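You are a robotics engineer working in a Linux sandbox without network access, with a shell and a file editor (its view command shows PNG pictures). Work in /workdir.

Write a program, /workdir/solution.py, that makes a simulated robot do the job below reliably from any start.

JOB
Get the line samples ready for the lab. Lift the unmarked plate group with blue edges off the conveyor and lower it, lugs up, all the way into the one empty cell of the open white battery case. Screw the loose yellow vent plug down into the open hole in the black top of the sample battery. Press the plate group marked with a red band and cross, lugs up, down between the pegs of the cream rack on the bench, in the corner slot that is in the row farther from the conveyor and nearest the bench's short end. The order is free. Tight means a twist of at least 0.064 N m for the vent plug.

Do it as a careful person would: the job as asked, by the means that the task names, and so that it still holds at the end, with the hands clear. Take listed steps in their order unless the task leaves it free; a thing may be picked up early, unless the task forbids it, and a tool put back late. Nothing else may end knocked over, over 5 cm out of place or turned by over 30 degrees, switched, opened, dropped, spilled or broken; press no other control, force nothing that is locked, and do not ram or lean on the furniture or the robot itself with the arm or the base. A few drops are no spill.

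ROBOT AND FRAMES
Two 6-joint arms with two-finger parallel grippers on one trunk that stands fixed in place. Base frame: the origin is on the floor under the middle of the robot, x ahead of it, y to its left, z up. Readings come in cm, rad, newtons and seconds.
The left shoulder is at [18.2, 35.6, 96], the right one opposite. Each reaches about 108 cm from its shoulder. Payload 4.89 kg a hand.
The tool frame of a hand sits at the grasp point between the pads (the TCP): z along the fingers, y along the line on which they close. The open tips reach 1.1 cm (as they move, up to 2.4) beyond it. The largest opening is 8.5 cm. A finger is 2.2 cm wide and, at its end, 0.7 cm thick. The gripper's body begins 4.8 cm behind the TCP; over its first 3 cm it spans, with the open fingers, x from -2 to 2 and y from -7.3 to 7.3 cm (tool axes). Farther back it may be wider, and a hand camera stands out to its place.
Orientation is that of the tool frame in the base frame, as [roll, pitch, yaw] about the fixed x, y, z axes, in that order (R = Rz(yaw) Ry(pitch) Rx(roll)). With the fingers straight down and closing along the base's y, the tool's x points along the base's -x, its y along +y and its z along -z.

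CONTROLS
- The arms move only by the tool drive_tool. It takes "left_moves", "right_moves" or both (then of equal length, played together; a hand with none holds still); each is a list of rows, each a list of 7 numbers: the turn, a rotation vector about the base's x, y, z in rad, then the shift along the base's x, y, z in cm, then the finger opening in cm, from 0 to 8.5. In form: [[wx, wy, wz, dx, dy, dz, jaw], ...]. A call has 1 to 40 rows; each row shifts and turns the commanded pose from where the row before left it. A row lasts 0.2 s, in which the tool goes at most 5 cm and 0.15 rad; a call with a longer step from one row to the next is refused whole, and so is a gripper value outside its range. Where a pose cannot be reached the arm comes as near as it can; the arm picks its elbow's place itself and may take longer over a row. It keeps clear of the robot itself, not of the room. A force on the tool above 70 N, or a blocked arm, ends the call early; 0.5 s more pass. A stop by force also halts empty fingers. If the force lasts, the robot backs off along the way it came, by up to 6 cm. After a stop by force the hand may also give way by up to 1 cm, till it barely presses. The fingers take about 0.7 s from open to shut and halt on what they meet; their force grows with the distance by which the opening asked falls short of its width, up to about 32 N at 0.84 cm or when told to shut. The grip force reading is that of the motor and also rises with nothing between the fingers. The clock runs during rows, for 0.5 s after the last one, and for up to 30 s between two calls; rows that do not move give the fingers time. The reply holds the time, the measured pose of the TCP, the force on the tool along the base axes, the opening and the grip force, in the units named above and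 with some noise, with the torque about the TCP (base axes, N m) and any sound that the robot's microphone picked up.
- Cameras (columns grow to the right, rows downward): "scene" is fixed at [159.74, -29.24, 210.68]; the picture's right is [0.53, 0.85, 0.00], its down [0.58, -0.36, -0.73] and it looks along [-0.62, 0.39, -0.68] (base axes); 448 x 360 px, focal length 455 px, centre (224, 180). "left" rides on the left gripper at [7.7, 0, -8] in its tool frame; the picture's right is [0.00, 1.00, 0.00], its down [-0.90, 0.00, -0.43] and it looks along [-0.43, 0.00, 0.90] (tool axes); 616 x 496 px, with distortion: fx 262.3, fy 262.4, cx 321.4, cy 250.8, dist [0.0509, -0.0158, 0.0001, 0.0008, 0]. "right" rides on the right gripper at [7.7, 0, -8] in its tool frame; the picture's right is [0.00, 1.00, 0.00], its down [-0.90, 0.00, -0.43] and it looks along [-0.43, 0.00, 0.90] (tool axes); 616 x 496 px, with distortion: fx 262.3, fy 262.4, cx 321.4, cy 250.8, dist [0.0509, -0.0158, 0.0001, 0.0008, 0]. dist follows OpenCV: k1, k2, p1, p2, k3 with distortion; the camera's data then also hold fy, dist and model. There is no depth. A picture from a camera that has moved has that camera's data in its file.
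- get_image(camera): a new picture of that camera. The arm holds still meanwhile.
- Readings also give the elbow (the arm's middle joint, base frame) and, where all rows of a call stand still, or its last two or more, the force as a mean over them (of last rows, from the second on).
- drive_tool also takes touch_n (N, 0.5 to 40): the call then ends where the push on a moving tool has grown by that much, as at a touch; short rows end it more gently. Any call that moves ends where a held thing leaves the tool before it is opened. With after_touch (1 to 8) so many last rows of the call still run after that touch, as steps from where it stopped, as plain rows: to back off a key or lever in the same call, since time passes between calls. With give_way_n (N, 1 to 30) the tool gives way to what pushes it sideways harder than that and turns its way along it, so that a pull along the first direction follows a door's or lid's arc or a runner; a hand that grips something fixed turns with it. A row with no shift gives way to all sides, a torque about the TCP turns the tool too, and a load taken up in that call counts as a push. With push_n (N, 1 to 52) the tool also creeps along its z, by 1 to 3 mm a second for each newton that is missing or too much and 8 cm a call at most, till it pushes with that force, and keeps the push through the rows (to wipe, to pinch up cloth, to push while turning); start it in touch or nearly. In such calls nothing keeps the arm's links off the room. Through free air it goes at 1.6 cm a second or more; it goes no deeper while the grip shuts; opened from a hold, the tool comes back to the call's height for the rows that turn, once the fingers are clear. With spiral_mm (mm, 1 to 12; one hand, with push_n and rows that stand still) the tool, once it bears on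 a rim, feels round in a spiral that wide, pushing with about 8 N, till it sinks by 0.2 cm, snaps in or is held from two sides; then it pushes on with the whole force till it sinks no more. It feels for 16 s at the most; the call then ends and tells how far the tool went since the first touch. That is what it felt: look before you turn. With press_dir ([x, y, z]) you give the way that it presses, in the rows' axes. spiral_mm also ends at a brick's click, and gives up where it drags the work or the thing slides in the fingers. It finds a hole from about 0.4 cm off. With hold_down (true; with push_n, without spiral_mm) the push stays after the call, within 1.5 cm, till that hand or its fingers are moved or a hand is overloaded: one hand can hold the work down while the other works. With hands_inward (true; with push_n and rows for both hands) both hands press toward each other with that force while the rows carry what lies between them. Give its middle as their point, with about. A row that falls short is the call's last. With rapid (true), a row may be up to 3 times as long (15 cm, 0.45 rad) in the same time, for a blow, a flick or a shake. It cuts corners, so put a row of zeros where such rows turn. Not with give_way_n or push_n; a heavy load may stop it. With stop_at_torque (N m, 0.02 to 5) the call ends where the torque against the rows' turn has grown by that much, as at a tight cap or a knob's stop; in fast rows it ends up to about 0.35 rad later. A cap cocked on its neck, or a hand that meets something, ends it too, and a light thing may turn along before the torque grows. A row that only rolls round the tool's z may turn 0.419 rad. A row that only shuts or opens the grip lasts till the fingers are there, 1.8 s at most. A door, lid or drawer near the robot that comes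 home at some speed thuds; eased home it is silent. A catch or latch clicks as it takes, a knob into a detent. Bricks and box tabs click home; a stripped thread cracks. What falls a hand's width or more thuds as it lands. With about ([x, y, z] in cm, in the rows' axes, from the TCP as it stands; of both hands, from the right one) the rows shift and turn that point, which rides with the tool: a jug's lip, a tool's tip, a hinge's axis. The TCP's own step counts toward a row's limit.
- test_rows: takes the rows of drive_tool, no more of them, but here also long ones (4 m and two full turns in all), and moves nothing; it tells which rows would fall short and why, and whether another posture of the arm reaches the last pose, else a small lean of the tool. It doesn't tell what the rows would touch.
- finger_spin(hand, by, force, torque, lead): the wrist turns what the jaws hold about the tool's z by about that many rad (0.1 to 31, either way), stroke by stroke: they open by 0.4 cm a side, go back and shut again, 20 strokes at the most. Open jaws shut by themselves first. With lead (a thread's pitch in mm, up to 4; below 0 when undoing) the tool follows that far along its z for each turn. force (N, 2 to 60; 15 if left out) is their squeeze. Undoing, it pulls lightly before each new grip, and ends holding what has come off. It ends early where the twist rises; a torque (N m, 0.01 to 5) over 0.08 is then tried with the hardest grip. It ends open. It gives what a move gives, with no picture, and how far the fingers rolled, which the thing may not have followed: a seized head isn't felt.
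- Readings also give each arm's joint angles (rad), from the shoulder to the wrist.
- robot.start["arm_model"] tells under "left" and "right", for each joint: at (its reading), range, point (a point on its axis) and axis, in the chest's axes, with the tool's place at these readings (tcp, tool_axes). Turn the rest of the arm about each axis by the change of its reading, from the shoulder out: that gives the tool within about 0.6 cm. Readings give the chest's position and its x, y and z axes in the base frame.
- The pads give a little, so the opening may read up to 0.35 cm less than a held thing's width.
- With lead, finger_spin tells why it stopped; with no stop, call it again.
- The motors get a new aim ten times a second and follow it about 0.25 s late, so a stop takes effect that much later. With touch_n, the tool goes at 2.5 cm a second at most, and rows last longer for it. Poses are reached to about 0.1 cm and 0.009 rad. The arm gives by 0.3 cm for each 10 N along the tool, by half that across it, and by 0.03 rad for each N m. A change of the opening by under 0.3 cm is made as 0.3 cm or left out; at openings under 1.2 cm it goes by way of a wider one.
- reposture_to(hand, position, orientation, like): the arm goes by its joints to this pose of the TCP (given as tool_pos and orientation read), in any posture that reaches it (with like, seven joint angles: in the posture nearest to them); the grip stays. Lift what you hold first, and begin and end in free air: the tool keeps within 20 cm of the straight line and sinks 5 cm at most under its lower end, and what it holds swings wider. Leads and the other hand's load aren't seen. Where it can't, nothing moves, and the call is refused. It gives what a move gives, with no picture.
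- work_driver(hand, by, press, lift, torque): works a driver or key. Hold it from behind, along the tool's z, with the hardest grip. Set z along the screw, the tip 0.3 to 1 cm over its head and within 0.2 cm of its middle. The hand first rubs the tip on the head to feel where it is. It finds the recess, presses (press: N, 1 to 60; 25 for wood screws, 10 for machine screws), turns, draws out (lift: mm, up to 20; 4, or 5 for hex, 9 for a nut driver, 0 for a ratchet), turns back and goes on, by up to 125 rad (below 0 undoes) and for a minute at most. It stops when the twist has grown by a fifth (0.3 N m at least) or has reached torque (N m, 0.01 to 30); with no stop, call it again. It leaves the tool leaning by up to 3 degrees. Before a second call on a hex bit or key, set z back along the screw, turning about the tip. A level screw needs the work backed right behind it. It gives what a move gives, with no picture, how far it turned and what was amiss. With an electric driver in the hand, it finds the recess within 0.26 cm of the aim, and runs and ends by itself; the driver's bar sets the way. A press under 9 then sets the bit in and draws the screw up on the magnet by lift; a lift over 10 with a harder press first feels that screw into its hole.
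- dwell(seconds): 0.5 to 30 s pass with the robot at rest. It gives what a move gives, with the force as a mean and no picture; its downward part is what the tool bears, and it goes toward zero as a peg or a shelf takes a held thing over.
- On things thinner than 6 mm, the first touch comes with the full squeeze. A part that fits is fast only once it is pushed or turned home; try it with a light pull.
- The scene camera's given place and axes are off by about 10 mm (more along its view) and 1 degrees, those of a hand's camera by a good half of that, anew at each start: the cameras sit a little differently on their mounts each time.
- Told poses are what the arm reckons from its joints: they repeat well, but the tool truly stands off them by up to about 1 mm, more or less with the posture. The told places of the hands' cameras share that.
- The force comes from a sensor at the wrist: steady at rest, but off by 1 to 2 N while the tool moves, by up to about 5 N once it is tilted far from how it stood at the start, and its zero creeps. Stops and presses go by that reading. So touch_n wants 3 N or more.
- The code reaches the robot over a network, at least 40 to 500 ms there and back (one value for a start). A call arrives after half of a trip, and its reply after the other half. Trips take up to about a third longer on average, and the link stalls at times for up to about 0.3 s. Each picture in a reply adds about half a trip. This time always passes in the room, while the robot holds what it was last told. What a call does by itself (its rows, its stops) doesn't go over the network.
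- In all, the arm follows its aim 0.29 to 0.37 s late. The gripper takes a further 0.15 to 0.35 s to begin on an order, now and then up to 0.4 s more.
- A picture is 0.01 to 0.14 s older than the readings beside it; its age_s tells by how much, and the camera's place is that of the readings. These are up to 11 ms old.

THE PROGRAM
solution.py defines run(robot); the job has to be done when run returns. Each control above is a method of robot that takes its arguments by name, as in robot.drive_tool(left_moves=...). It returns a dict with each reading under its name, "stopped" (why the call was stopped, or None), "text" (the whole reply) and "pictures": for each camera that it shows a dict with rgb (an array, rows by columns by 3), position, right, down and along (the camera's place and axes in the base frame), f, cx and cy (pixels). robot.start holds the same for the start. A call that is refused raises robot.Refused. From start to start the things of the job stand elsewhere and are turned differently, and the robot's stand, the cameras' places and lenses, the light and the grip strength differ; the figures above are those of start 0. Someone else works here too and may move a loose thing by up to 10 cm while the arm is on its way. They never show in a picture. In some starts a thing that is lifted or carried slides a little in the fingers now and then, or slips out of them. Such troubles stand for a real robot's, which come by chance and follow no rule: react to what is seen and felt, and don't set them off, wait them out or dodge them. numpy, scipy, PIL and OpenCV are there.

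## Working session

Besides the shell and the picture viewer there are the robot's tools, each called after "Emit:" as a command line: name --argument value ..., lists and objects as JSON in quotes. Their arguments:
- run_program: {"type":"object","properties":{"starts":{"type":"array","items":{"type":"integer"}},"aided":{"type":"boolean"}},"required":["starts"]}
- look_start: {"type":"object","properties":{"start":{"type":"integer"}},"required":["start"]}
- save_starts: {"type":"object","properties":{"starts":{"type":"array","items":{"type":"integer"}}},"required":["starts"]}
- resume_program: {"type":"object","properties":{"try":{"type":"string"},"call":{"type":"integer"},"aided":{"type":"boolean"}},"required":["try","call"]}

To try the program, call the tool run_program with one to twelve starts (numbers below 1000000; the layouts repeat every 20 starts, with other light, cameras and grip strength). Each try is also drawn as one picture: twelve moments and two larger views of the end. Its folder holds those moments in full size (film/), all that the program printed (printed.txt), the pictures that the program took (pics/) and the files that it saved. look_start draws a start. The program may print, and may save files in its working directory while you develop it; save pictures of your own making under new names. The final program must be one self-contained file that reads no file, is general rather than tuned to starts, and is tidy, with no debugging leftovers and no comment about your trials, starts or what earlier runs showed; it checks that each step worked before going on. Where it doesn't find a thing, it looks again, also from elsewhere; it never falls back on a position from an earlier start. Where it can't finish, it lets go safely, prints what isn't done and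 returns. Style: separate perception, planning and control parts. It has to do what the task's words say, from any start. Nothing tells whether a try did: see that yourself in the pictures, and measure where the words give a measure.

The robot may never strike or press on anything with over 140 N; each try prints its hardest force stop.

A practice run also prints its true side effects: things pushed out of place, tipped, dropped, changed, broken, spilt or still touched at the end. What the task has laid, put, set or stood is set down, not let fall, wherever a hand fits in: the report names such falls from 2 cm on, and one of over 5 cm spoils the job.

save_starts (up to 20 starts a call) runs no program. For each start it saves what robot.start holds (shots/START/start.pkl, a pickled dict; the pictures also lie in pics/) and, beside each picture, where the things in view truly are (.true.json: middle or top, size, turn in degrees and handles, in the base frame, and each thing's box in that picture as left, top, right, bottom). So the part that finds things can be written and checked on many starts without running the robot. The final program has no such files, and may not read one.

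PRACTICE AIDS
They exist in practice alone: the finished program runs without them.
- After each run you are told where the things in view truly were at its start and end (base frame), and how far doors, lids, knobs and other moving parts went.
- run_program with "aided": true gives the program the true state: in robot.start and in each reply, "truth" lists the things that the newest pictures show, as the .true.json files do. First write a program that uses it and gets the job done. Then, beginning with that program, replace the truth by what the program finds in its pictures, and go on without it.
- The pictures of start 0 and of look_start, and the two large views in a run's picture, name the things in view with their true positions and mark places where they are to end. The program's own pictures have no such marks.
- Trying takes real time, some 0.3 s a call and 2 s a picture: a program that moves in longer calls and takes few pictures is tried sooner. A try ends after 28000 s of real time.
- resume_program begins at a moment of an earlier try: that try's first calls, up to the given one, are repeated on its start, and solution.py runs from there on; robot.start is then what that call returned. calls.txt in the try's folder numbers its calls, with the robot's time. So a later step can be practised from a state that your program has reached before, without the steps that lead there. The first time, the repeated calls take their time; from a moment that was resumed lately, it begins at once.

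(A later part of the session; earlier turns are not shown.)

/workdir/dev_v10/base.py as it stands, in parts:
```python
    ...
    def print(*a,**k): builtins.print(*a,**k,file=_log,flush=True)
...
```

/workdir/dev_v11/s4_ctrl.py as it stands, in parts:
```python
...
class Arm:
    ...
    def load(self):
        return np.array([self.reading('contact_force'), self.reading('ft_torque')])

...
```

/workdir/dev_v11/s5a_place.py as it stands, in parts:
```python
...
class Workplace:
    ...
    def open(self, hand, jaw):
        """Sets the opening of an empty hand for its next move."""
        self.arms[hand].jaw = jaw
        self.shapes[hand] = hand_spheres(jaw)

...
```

```bash
cd /workdir; cat > dev/pm.py <<'EOF'
import sys,glob,cv2,numpy as np,json
run=sys.argv[1]; ims=[]
for n in sys.argv[2:]:
    f=glob.glob(f'runs/{run}/pics/{int(n):03d}_*.png')[0]
    im=cv2.imread(f); j=json.load(open(f[:-3]+'json'))
    print(n,{k:(np.round(v,2).tolist() if k in('position','along') else None) for k,v in j.items() if k in('position','along')})
    k=1 if len(sys.argv)<7 else .75
    ims.append(cv2.putText(cv2.resize(im,None,fx=k,fy=k,interpolation=cv2.INTER_AREA),str(n),(5,20),0,.6,(0,255,0),2))
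c=2 if len(ims)<=4 else 3 if len(ims)<=9 else 4
while len(ims)%c: ims.append(0*ims[0])
cv2.imwrite('v/a.png',np.vstack([np.hstack(ims[i:i+c]) for i in range(0,len(ims),c)]))
EOF
python dev/pm.py 050_start185 113 121 124 127 129 133 136 138 139 150 152 155
```

```text
113 {'position': [42.12, -3.12, 113.55], 'along': [0.51, 0.51, -0.7]}
121 {'position': [75.79, -8.47, 115.18], 'along': [0.5, 0.51, -0.7]}
124 {'position': [76.11, -7.9, 112.83], 'along': [0.46, 0.45, -0.76]}
127 {'position': [66.53, 11.85, 122.12], 'along': [0.6, -0.49, -0.64]}
129 {'position': [63.12, 5.3, 110.93], 'along': [0.85, -0.31, -0.42]}
133 {'position': [76.13, -7.77, 116.75], 'along': [0.46, 0.46, -0.76]}
136 {'position': [67.6, 13.0, 126.43], 'along': [0.61, -0.47, -0.64]}
138 {'position': [60.18, 1.54, 117.7], 'along': [0.91, -0.05, -0.41]}
139 {'position': [76.13, -7.77, 116.75], 'along': [0.46, 0.46, -0.76]}
150 {'position': [62.07, -17.11, 126.97], 'along': [0.46, 0.21, -0.86]}
152 {'position': [67.53, -21.76, 127.04], 'along': [0.14, 0.48, -0.86]}
155 {'position': [62.19, -9.79, 126.98], 'along': [0.46, -0.22, -0.86]}
```

View /workdir/v/a.png

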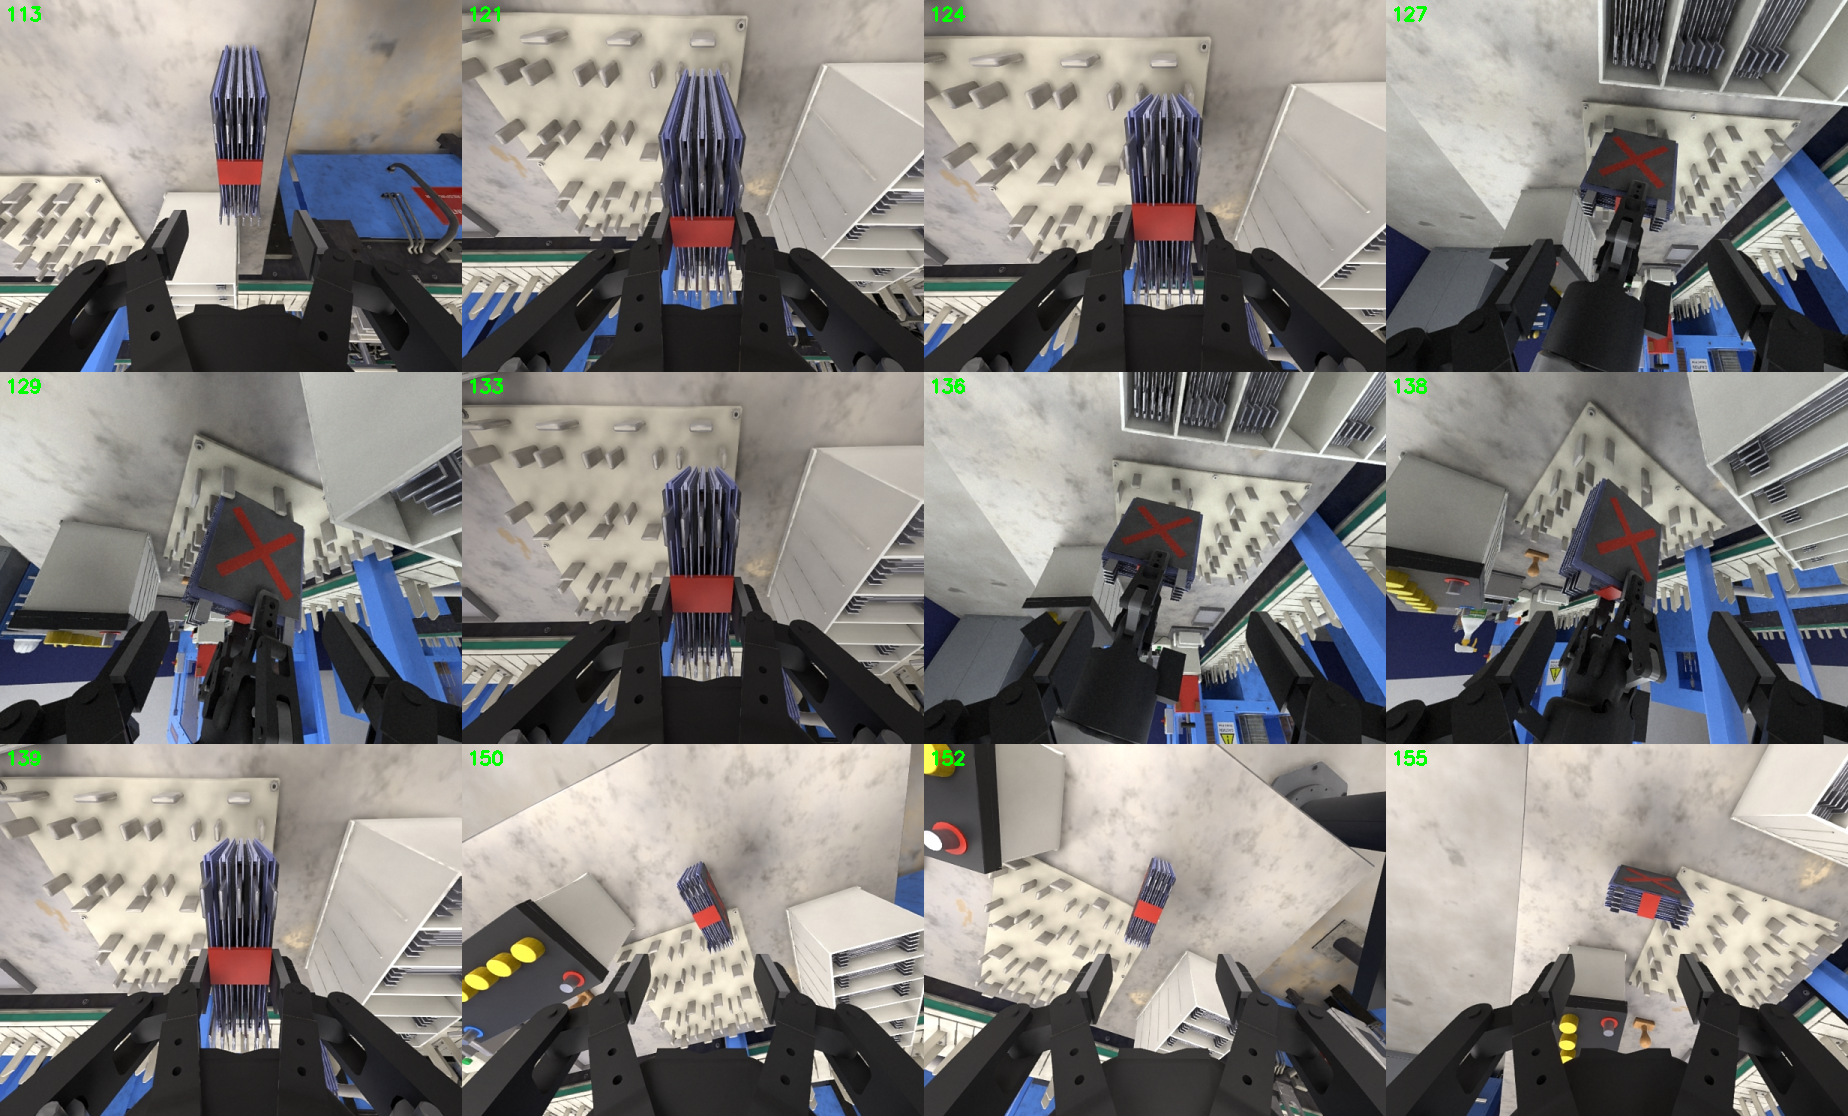

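```bash
cd /workdir; cat dev/data.py; cat runs/050_start185/pics/139_right.json; echo; cat dev/s3_plan.py; sed -n 1,60p dev/s2a_cam.py
```

```text
import glob,pickle,os,time
exec(''.join(open(f).read() for f in sorted(glob.glob('dev/s[123]*.py'))))
np.set_printoptions(precision=2,suppress=True,linewidth=200)
U=direction(45); V=direction(135)
RUNS=sorted(r.split('/')[1] for r in glob.glob('runs/01[89]_*/shots.pkl'))
def load(run,calib=True):
    S=pickle.load(open(f'runs/{run}/shots.pkl','rb')); W={'left':{},'right':{}}; T={}; plugs=set()
    for s in S:
        p=dict(s['pic']); p['rgb']=cv2.imdecode(p['rgb'],1); v=View(p,s['gap']); v.shot=s; W[s['hand']][s['name']]=v
        for t in s['truth']:
            T[t['name']]=t
            if t['name']=='vent plug': plugs.add(tuple(t['centre']))
    T['plugs']=np.array(sorted(plugs,key=lambda c:c[2]))
    f=f'v/cal_{run}.pkl'
    if not os.path.exists(f):
        E={}
        for h in W:
            c=Camera()
            for n,v in W[h].items():
                c.add(v)
                if n=='s5': c.calibrate(); E[h,'survey']=c.error.copy()
            c.calibrate(); E[h]=c.error
        pickle.dump(E,open(f,'wb'))
    E=pickle.load(open(f,'rb'))
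    for h in W:
        for v in W[h].values(): v.mount(E[h] if calib is True else E[h,calib])
    T['E']=E
    red=at_height(T['red-crossed plate group']['centre'],90); T['red']=Box(red,45,GROUP)
    T['blue']=Box(at_height(T['plate group']['centre'],92),45,GROUP); T['case']=Box(at_height(T['empty battery case']['centre'],90),45,CASE)
    b=T['dry sample battery']; T['bat']=Box(at_height(b['centre'],90),b['yaw']+90,BATTERY); T['slot']=np.array(T['fourth rack slot']['top'])
    return W,T
def plane(v,O,A,B,ra,rb,res,grid=1,gamma=1):
    a=np.arange(ra[0],ra[1],res); b=np.arange(rb[1],rb[0],-res)
    P=O+a[None,:,None]*A+b[:,None,None]*B
    uv=v.project(P).astype(np.float32)
    im=cv2.remap(v.rgb[:,:,::-1].copy(),uv[...,0],uv[...,1],cv2.INTER_CUBIC); im=(255*(im/255)**gamma).astype(np.uint8)
    if grid:
        for x in np.arange(np.ceil(ra[0]/grid)*grid,ra[1],grid):
            for y in np.arange(np.ceil(rb[0]/grid)*grid,rb[1],grid):
                cv2.circle(im,(int(round((x-ra[0])/res)),int(round((rb[1]-y)/res))),1 if (x%5 or y%5) else 2,(0,255,0) if (x%5 or y%5) else (0,0,255),-1)
        for x in np.arange(np.ceil(ra[0]/5)*5,ra[1],5): cv2.putText(im,'%d'%x,(int((x-ra[0])/res),12),0,.4,(255,0,255),1)
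        for y in np.arange(np.ceil(rb[0]/5)*5,rb[1],5): cv2.putText(im,'%d'%y,(0,int((rb[1]-y)/res)),0,.4,(255,0,255),1)
    return im
def mont(ims,cols,out='v/a.png'):
    H=max(i.shape[0] for i in ims);W=max(i.shape[1] for i in ims)
    ims=[np.pad(i,((0,H-i.shape[0]),(0,W-i.shape[1]),(0,0))) for i in ims]
    while len(ims)%cols: ims.append(ims[0]*0)
    cv2.imwrite(out,np.vstack([np.hstack(ims[i:i+cols]) for i in range(0,len(ims),cols)]))
{"position": [76.13, -7.77, 116.75], "right": [-0.7037, 0.7106, -0.0021], "down": [0.54, 0.5366, 0.6484], "along": [0.4619, 0.4551, -0.7613], "f": 262.3, "cx": 321.4, "cy": 250.8, "fy": 262.4, "dist": [0.0509, -0.0158, 0.0001, 0.0008, 0], "model": "radial", "age_s": 0.127}
# ======================================================================================================
# Planning: reach and clearance
# ======================================================================================================

ARM_BASE = np.array([6.0, -42.0, 96.0])      # of the right arm; the left arm is its mirror image
UPPER_ARM, FOREARM, WRIST_OFFSET, WRIST_LINK, TOOL_LENGTH = 42.5, 39.2, 13.4, 10.0, 24.2
JOINT_LOW = np.array([-2.967, -1.658, 0.035, -1.152, -2.967, -3.054])
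JOINT_HIGH = np.array([2.967, 1.955, 2.862, 4.765, 2.967, 3.054])
CAMERA_PLACE = np.array([7.7, 0.0, -8.0])
VIA_HEIGHTS, VIA_DISTANCES = (115, 119, 123, 127, 132), (0, 4, 12, 28)


def tip_reach(gap):
    """How far the finger tips reach beyond the TCP at this opening."""
    return np.sqrt(5.75 ** 2 - (gap / 2 - 0.55) ** 2) - 3.3


def hand_spheres(gap, tips=True):
    """The hand as rows (x, y, z, radius) in the tool frame."""
    e, y = tip_reach(gap), gap / 2
    side = [(x, y + 0.7, e - 3.0, 0.7) for x in (-0.5, 0.5)] + [(x, y + 1.2, e - 4.3, 0.8) for x in (-1.2, 1.2)]
    side += [(0, y + 2.1, e - 4.7, 1.3), (0, 4.2 + y / 2, -4.8, 1.0), (0, 5.9 + y / 8, -7.2, 1.1), (0, 2.5, -8.5, 2.3)]
    side += [(-4.4, 1.15, z, 1.35) for z in (-9.2, -11.0)] + [(2.2, 1.5, -9.5, 1.6)]
    if tips:
        side += [(x, y + out, e - back, out) for x in (-0.7, 0.7) for out, back in ((0.45, 0.45), (0.6, 1.6))]
    middle = [(0, 0, -7.0, 2.2), (0, 0, -12.5, 4.3), (0, 0, -16.0, 4.2), (0, 0, -20.0, 4.3), (0, 0, -24.2, 4.3),
              (0, 0, -28.0, 4.3), (8.3, 0, -9.5, 2.0), (5.5, 0, -11.3, 1.0)]
    return np.array(side + [(x, -y, z, r) for x, y, z, r in side] + middle)


@dataclass
class Posture:
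    slack: np.ndarray       # how much farther the arm could stretch; below zero where it cannot take the pose
    roll: np.ndarray        # the last joint, in rad
    links: np.ndarray       # the arm as spheres, one set for each pose


def posture(hand, points, axes):
    """Solves the arm, elbow up, for many tool poses at once."""
    mirror = np.array([1.0, -1.0 if hand == 'left' else 1.0, 1.0])
    axes = axes * mirror[:, None] * mirror
    wrist = points * mirror - ARM_BASE - TOOL_LENGTH * axes[:, :, 2]
    pan = np.arctan2(wrist[:, 1], wrist[:, 0]) - np.arcsin(
        WRIST_OFFSET / np.maximum(np.hypot(wrist[:, 0], wrist[:, 1]), WRIST_OFFSET))
    plane = Rotation.from_rotvec(pan[:, None] * UP).as_matrix()
    out, side = plane[:, :, 0], plane[:, :, 1]
    q = plane.transpose(0, 2, 1) @ axes
    swing = np.arctan2(-q[:, 0, 2], -q[:, 2, 2])
    r = (wrist * out).sum(1) - WRIST_LINK * np.cos(swing)
    z = wrist[:, 2] + WRIST_LINK * np.sin(swing)
    span = np.hypot(r, z)
    bend = np.arccos(np.clip((span ** 2 - UPPER_ARM ** 2 - FOREARM ** 2) / (2 * UPPER_ARM * FOREARM), -1, 1))
    lift = np.arctan2(r, z) - np.arctan2(FOREARM * np.sin(bend), UPPER_ARM + FOREARM * np.cos(bend))
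    roll = np.arctan2(q[:, 1, 0], q[:, 1, 1])
    joints = np.stack([pan, lift, np.maximum(bend, 0.1), lift + bend - swing, np.arccos(q[:, 1, 2]), roll], 1)
    usable = ((joints > JOINT_LOW + 0.05) & (joints < JOINT_HIGH - 0.05)).all(1) & (np.abs(q[:, 1, 2]) < 0.95)
    elbow = UPPER_ARM * (np.sin(lift)[:, None] * out + np.cos(lift)[:, None] * UP)
    end = r[:, None] * out + z[:, None] * UP
    tubes = [(13.8 * side, elbow + 13.8 * side, 5.2, 10), (elbow + 2 * side, elbow + 15 * side, 5.7, 4),
             (elbow + 0.7 * side, end + 0.7 * side, 4.0, 12), (end - 3 * side, end + 13 * side, 4.2, 6),
             (1.38 * (end + WRIST_OFFSET * side) - 0.38 * wrist, wrist, 4.2, 6)]
    links = []
    for a, b, radius, count in tubes:
        centres = (a[:, None] + np.linspace(0, 1, count)[:, None] * (b - a)[:, None] + ARM_BASE) * mirror
        links.append(np.concatenate([centres, np.full((len(a), count, 1), radius)], 2))
    return Posture(np.where(usable, UPPER_ARM + FOREARM - span, -99.0), roll, np.concatenate(links, 1))


def stacked(poses):
    angles = [[pose.heading, 180 - pose.tilt] for pose in poses]
    return np.array([pose.point for pose in poses]), Rotation.from_euler('ZY', angles, degrees=True).as_matrix()


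def body(hand, poses, spheres):
    """Slack of the arm, and the spheres of arm and hand, at each of the poses."""
    points, axes = stacked(poses)
    arm = posture(hand, points, axes)
    placed = np.repeat(spheres[None], len(poses), 0)
    placed[:, :, :3] = points[:, None] + spheres[:, :3] @ axes.transpose(0, 2, 1)
    return arm, np.concatenate([arm.links, placed], 1)


def gaps(hand, poses, spheres, obstacles):
    """The arm's posture at each of the poses, and its clearance there from each of the obstacles."""
    arm, parts = body(hand, poses, spheres)
    rows = parts.reshape(-1, 4)
    each = [(obstacle.distance(rows[:, :3]) - rows[:, 3]).reshape(len(poses), -1).min(1) for obstacle in obstacles]
    return arm, np.array(each + [np.full(len(poses), 99.0)])


def room(hand, poses, spheres, obstacles):
    arm, each = gaps(hand, poses, spheres, obstacles)
    return arm, each.min(0)


def assess(hand, poses, spheres, obstacles):
    """The least slack of the arm and the least clearance from the obstacles along a path."""
    arm, clearance = room(hand, poses, spheres, obstacles)
    return arm.slack.min() if np.all(np.abs(np.diff(arm.roll)) < 2.0) else -99.0, clearance.min()


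def between(start, goal, step=2.0, angle=6.0):
    """Poses along a straight move, without its start."""
    count = int(max(1, np.ceil(np.linalg.norm(goal.point - start.point) / step),
                    np.ceil(np.hypot(goal.heading - start.heading, goal.tilt - start.tilt) / angle)))
    return [Pose(start.point + t * (goal.point - start.point), start.heading + t * (goal.heading - start.heading),
                 start.tilt + t * (goal.tilt - start.tilt)) for t in np.arange(1, count + 1) / count]


def along(waypoints, step=2.0, angle=6.0):
    return [pose for a, b in zip(waypoints, waypoints[1:]) for pose in between(a, b, step, angle)]


def arm_base(hand):
    return ARM_BASE * [1, -1 if hand == 'left' else 1, 1]


def unwound(hand, pose):
    """The same pose, with its heading counted so that the wrist need not turn through its stop."""
    out = pose.point - arm_base(hand)
    ahead = bearing(out) + (1 if hand == 'left' else -1) * np.degrees(np.arctan2(WRIST_OFFSET, np.hypot(*out[:2])))
    return replace(pose, heading=ahead + wrap(pose.heading - ahead))


@dataclass
class Spheres:
    """An obstacle made of rows (x, y, z, radius)."""
    rows: np.ndarray

    def distance(self, points):
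        return (cdist(points, self.rows[:, :3]) - self.rows[:, 3]).min(1)


def route(hand, start, goal, spheres, obstacles, keep_low=False, margin=2.5):
    """The shortest free way to the goal, through higher and nearer places. A load is kept low, not to fall far."""
    ends = stacked([start, goal])[0]
    at_ends = gaps(hand, [start, goal], spheres, obstacles)[1] - 0.2
    if at_ends[:, 1].min() < -1.2:
        raise Trouble(f'something stands where the {hand} hand has to go')

    def free(poses):
        arm, each = gaps(hand, poses, spheres, obstacles)
        needed = (at_ends[:, None] + 0.2 * (cdist(stacked(poses)[0], ends) - 10).clip(0)).min(2).clip(None, margin)
        return (arm.slack > 0.1) & (each >= needed).all(0), arm.roll

    @cache
    def passable(a, b):
        good, roll = free(between(nodes[a], nodes[b]))
        return good.all() and np.all(np.abs(np.diff(roll)) < 2.0)

    points = [at_height(end - inward * direction(bearing(end - arm_base(hand))), max(height, end[2]))
              for end, height, inward in itertools.product(ends, VIA_HEIGHTS, VIA_DISTANCES)]
    rings = [(max(VIA_HEIGHTS[0], ends[:, 2].min()), 5)] + keep_low * list(itertools.product(ends[:, 2], (9, 18)))
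    points += [at_height(end + away * direction(heading), height)
               for end, (height, away), heading in itertools.product(ends, rings, range(0, 360, 45))]
    vias = [replace(way, point=point) for point in points for way in (start, goal)]
    nodes = [start, goal, *itertools.compress(vias, free(vias)[0])]
    states = np.array([[*node.point, 0.1 * node.heading, 0.1 * node.tilt] for node in nodes])
    toll = 0.5 + keep_low * (states[:, 2] - ends[:, 2].min()) / 8
    costs = cdist(states, states) * (toll[:, None] + toll) + 3.0
    while True:
        before, path = dijkstra(costs, indices=0, return_predecessors=True)[1], [1]
        while path[0] > 0:
            path.insert(0, before[path[0]])
        if path[0] < 0 and margin > 1:
            return route(hand, start, goal, spheres, obstacles, keep_low, 0.8)
        if path[0] < 0:
            raise Trouble(f'no free way for the {hand} hand')
        blocked = next((leg for leg in zip(path, path[1:]) if not passable(*leg)), None)
        if blocked is None:
            return [nodes[k] for k in path[1:]]
        costs[blocked] = np.inf


def viewpoint(hand, target, heading, tilt, distance, spheres, obstacles, screens):
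    """A pose near the one asked for from which the hand's camera sees the target beyond the fingers."""
    ray = np.array([-sind(13), 0.0, cosd(13)])
    screens = [screen for screen in screens if screen.distance(target) > 0.2]
    options = itertools.product(range(-10, 65, 5), (0, 15, -15, 30, -30, 50, -50, 75, -75), (0, 4, 8, 14, 22))
    for lean, swing, back in sorted(options, key=lambda o: abs(o[0]) + 0.7 * abs(o[1]) + 2 * o[2]):
        pose = Pose(target, heading + swing, tilt + lean)
        sight = target - np.linspace(4, distance + back, 12)[:, None] * (pose.axes @ ray)
        if all(screen.distance(sight).min() > 1.2 for screen in screens):
            pose = unwound(hand, replace(pose, point=sight[-1] - pose.axes @ CAMERA_PLACE))
            slack, clearance = assess(hand, [pose], spheres, obstacles)
            if slack > 2 and clearance > 3.5:
                return pose
    raise Trouble(f'the {hand} hand finds no place to look from')


# ======================================================================================================
# Perception: pictures and camera mounts
# ======================================================================================================

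class View:
    """One picture of a hand camera, with the camera's place corrected by the measured mount."""

    def __init__(self, picture, gap):
        self.rgb = np.ascontiguousarray(picture['rgb'], np.uint8)
        self.told_place = np.array(picture['position'], float)
        self.told_axes = Rotation.from_matrix(
            np.array([picture['right'], picture['down'], picture['along']]).T).as_matrix()
        self.lens = np.array([[picture['f'], 0, picture['cx'] - 0.5],
                              [0, picture.get('fy', picture['f']), picture['cy'] - 0.5], [0, 0, 1]])
        self.distortion = np.array(picture.get('dist', np.zeros(5)), float)
        self.free = free_of_fingers(self.rgb.shape[:2], gap)
        self.layers = {}
        self.mount(np.zeros(6))

    def mount(self, error):
        self.axes = self.told_axes @ Rotation.from_rotvec(error[:3]).as_matrix()
        self.place = self.told_place + self.told_axes @ error[3:]

    def normalised(self, pixels):
        flat = cv2.undistortPoints(np.asarray(pixels, float).reshape(-1, 1, 2), self.lens, self.distortion)
        return np.c_[flat.reshape(-1, 2), np.ones(len(flat))]

    def project(self, points):
        """Pixels of points; what lies behind or far beside the camera comes out far off the picture."""
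        q = (points - self.place) @ self.axes
        x = q[..., :2] / np.maximum(q[..., 2:], 0.4 * np.linalg.norm(q[..., :2], axis=-1, keepdims=True) + 1e-6)
        k1, k2, p1, p2, k3 = self.distortion
        a, b = x[..., :1], x[..., 1:]
        r2 = np.minimum(a * a + b * b, 2.6)
        x = x * (1 + r2 * (k1 + r2 * (k2 + r2 * k3))) + np.concatenate(
            [2 * p1 * a * b + p2 * (r2 + 2 * a * a), p1 * (r2 + 2 * b * b) + 2 * p2 * a * b], -1)
        return x * np.diag(self.lens)[:2] + self.lens[:2, 2]

    def sees(self, pixels):
        return sample(self.free, pixels) > 254

    def layer(self, name):
        """The picture reduced to one quality, such as its lightness or how yellow it is."""
        if name not in self.layers:
            self.layers[name] = LAYERS[name](*cv2.split(self.balanced)).astype(np.float32)
        return self.layers[name]

    @cached_property
    def balanced(self):
        """Colours from 0 to about 1, with the light surfaces made grey."""
        rgb = cv2.GaussianBlur(self.rgb.astype(np.float32), (0, 0), 0.7)
        pixels = rgb[self.free > 0][::7]
        high, low = pixels.max(1), pixels.min(1)
        plain = pixels[(low > 0.6 * high) & (high < 248) & (high > 70)]
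        white = np.median(plain / plain.mean(1, keepdims=True), 0) if len(plain) > 200 else np.ones(3)
        return (rgb / white / np.clip(np.percentile(high, 90), 140, 240)).astype(np.float32)

    @cached_property
    def features(self):
        grey = cv2.createCLAHE(2.0, (4, 4)).apply(cv2.cvtColor(self.rgb, cv2.COLOR_RGB2GRAY))
```

```bash
cd /workdir; cat dev/s1_geom.py; python dev/pm.py 050_start185 173 176 178 180 181 185 187 189 190 202 204 206
```

```text
"""Gets the line samples ready for the lab.

The program has four parts: the sizes of the things and of the robot, perception, planning and control.
The job at the end of the file puts them together. Lengths are in cm, angles in degrees, forces in N.
"""
import itertools
from contextlib import contextmanager, suppress
from dataclasses import dataclass, field, replace
from functools import cache, cached_property

import cv2
import numpy as np
from scipy.ndimage import gaussian_filter, maximum_filter
from scipy.optimize import least_squares
from scipy.sparse.csgraph import dijkstra
from scipy.spatial.distance import cdist
from scipy.spatial.transform import Rotation

# ======================================================================================================
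# Sizes and small helpers
# ======================================================================================================

UP = np.array([0.0, 0.0, 1.0])
BENCH_Z, BELT_Z = 90.0, 92.0

GROUP = np.array([11.8, 3.8, 13.3])          # body of a plate group: length, thickness, height
LUG_X, LUG_WIDTH, LUG_HEIGHT = 4.35, 1.2, 1.8
CASE = np.array([27.7, 12.9, 16.0])
CASE_FLOOR, CELLS, PITCH = 0.4, 6, 4.54      # the vent holes have the pitch of the cells
BATTERY = np.array([28.4, 13.7, 17.4])
PLUG_RADIUS, PLUG_HEIGHT = 1.35, 1.6
PLUG_TRAVEL = 0.35                           # so far the thread draws a plug down
RACK, RACK_PLATE = np.array([36.4, 31.2, 5.6]), 0.8
RIM_Z, PEG_Z = BENCH_Z + CASE[2], BENCH_Z + RACK[2]


class Trouble(Exception):
    """A step did not work out; the message says what was seen or felt."""


class DeadEnd(Trouble):
    """A trouble that doing the same again at once would not cure."""


@contextmanager
def attempting(what):
    """Prints a trouble and goes on after the block."""
    try:
        yield
    except Trouble as trouble:
        print(f'Trying to {what}: {trouble}.')


def direction(heading):
    a = np.radians(heading)
    return np.array([np.cos(a), np.sin(a), 0.0])


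def bearing(vector):
    return float(np.degrees(np.arctan2(vector[1], vector[0])))


def wrap(angle, period=360.0):
    return (angle + period / 2) % period - period / 2


def turn(heading):
    return Rotation.from_euler('z', heading, degrees=True).as_matrix()


def pitched(heading, pitch):
    return Rotation.from_euler('ZY', [heading, pitch], degrees=True).as_matrix()


def at_height(point, z):
    return np.array([point[0], point[1], z], float)


def sind(angle):
    return np.sin(np.radians(angle))


def cosd(angle):
    return np.cos(np.radians(angle))


@dataclass
class Pose:
    """A tool pose whose fingers close level: they lean from straight down by `tilt` toward `heading`."""
    point: np.ndarray
    heading: float
    tilt: float

    @classmethod
    def of(cls, point, axes, near_heading):
        heading = near_heading + wrap(bearing(axes[:, 1]) - 90 - near_heading)
        return cls(point, heading, float(np.degrees(np.arctan2(axes[:, 2] @ direction(heading), -axes[2, 2]))))

    @property
    def axes(self):
        return pitched(self.heading, 180 - self.tilt)

    def shifted(self, shift):
        return replace(self, point=self.point + shift)

    def drawn_back(self, distance):
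        return self.shifted(-distance * self.axes[:, 2])

    def turned_about(self, centre, angle):
        return Pose(centre + turn(angle) @ (self.point - centre), self.heading + angle, self.tilt)


@dataclass
class Box:
    """A box: the middle of its foot, the heading of its first side, its size, its corners' radius and how it leans."""
    foot: np.ndarray
    heading: float
    size: np.ndarray
    rounding: float = 0.0
    lean: np.ndarray = field(default_factory=lambda: np.eye(3))

    @classmethod
    def of(cls, foot, axes, size):
        heading = bearing(axes[:, 1]) - 90
        return cls(foot, heading, size, lean=turn(-heading) @ axes)

    @classmethod
    def around(cls, middle, axes, size):
        return cls.of(middle - axes[:, 2] * size[2] / 2, axes, size)

    @property
    def axes(self):
        return turn(self.heading) @ self.lean

    @property
    def middle(self):
        return self.point(0, 0, self.size[2] / 2)

    @property
    def bottom(self):
        return self.middle[2] - np.abs(self.axes[2]) @ self.size / 2

    @property
    def tilt(self):
        return float(np.degrees(np.arccos(np.clip(self.lean[2, 2], -1, 1))))

    @property
    def end_for_end(self):
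        return Box.around(self.middle, self.axes * [-1, 1, -1], self.size)

    def point(self, x, y=0.0, z=0.0):
        return self.foot + self.axes @ [x, y, z]

    def shifted(self, shift):
        return replace(self, foot=self.foot + shift)

    def facing(self, heading):
        spin = turn(heading - self.heading)
        return replace(self, heading=heading, lean=spin.T @ self.lean @ spin)

    def distance(self, points):
        d = np.abs((points - self.foot) @ self.axes - [0, 0, self.size[2] / 2]) - np.asarray(self.size) / 2
        flat = d[..., :2] + self.rounding
        flat = np.linalg.norm(np.maximum(flat, 0), axis=-1) + np.minimum(flat.max(axis=-1), 0) - self.rounding
        return np.hypot(np.maximum(flat, 0), np.maximum(d[..., 2], 0)) + np.minimum(np.maximum(flat, d[..., 2]), 0)

    def clearance(self, obstacles):
        shares = np.array(list(itertools.product(np.linspace(-0.5, 0.5, 5), (-0.5, 0.5), np.linspace(0, 1, 5))))
        return min(obstacle.distance(self.foot + shares * self.size @ self.axes.T).min() for obstacle in obstacles)


173 {'position': [75.79, -8.32, 115.23], 'along': [0.5, 0.51, -0.7]}
176 {'position': [76.26, -7.98, 111.78], 'along': [0.47, 0.46, -0.75]}
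178 {'position': [66.62, 11.76, 122.73], 'along': [0.59, -0.49, -0.64]}
180 {'position': [57.4, 0.54, 112.05], 'along': [0.94, -0.08, -0.34]}
181 {'position': [76.3, -7.91, 111.86], 'along': [0.47, 0.46, -0.75]}
185 {'position': [76.29, -7.88, 116.16], 'along': [0.47, 0.46, -0.75]}
187 {'position': [67.87, 13.0, 126.36], 'along': [0.61, -0.47, -0.64]}
189 {'position': [61.32, 1.52, 111.41], 'along': [0.97, -0.05, -0.24]}
190 {'position': [76.28, -7.88, 116.17], 'along': [0.47, 0.46, -0.75]}
202 {'position': [70.04, -7.7, 123.32], 'along': [0.63, 0.34, -0.7]}
204 {'position': [79.61, -16.87, 121.93], 'along': [0.17, 0.76, -0.63]}
206 {'position': [67.59, 5.63, 121.83], 'along': [0.72, -0.28, -0.64]}
```

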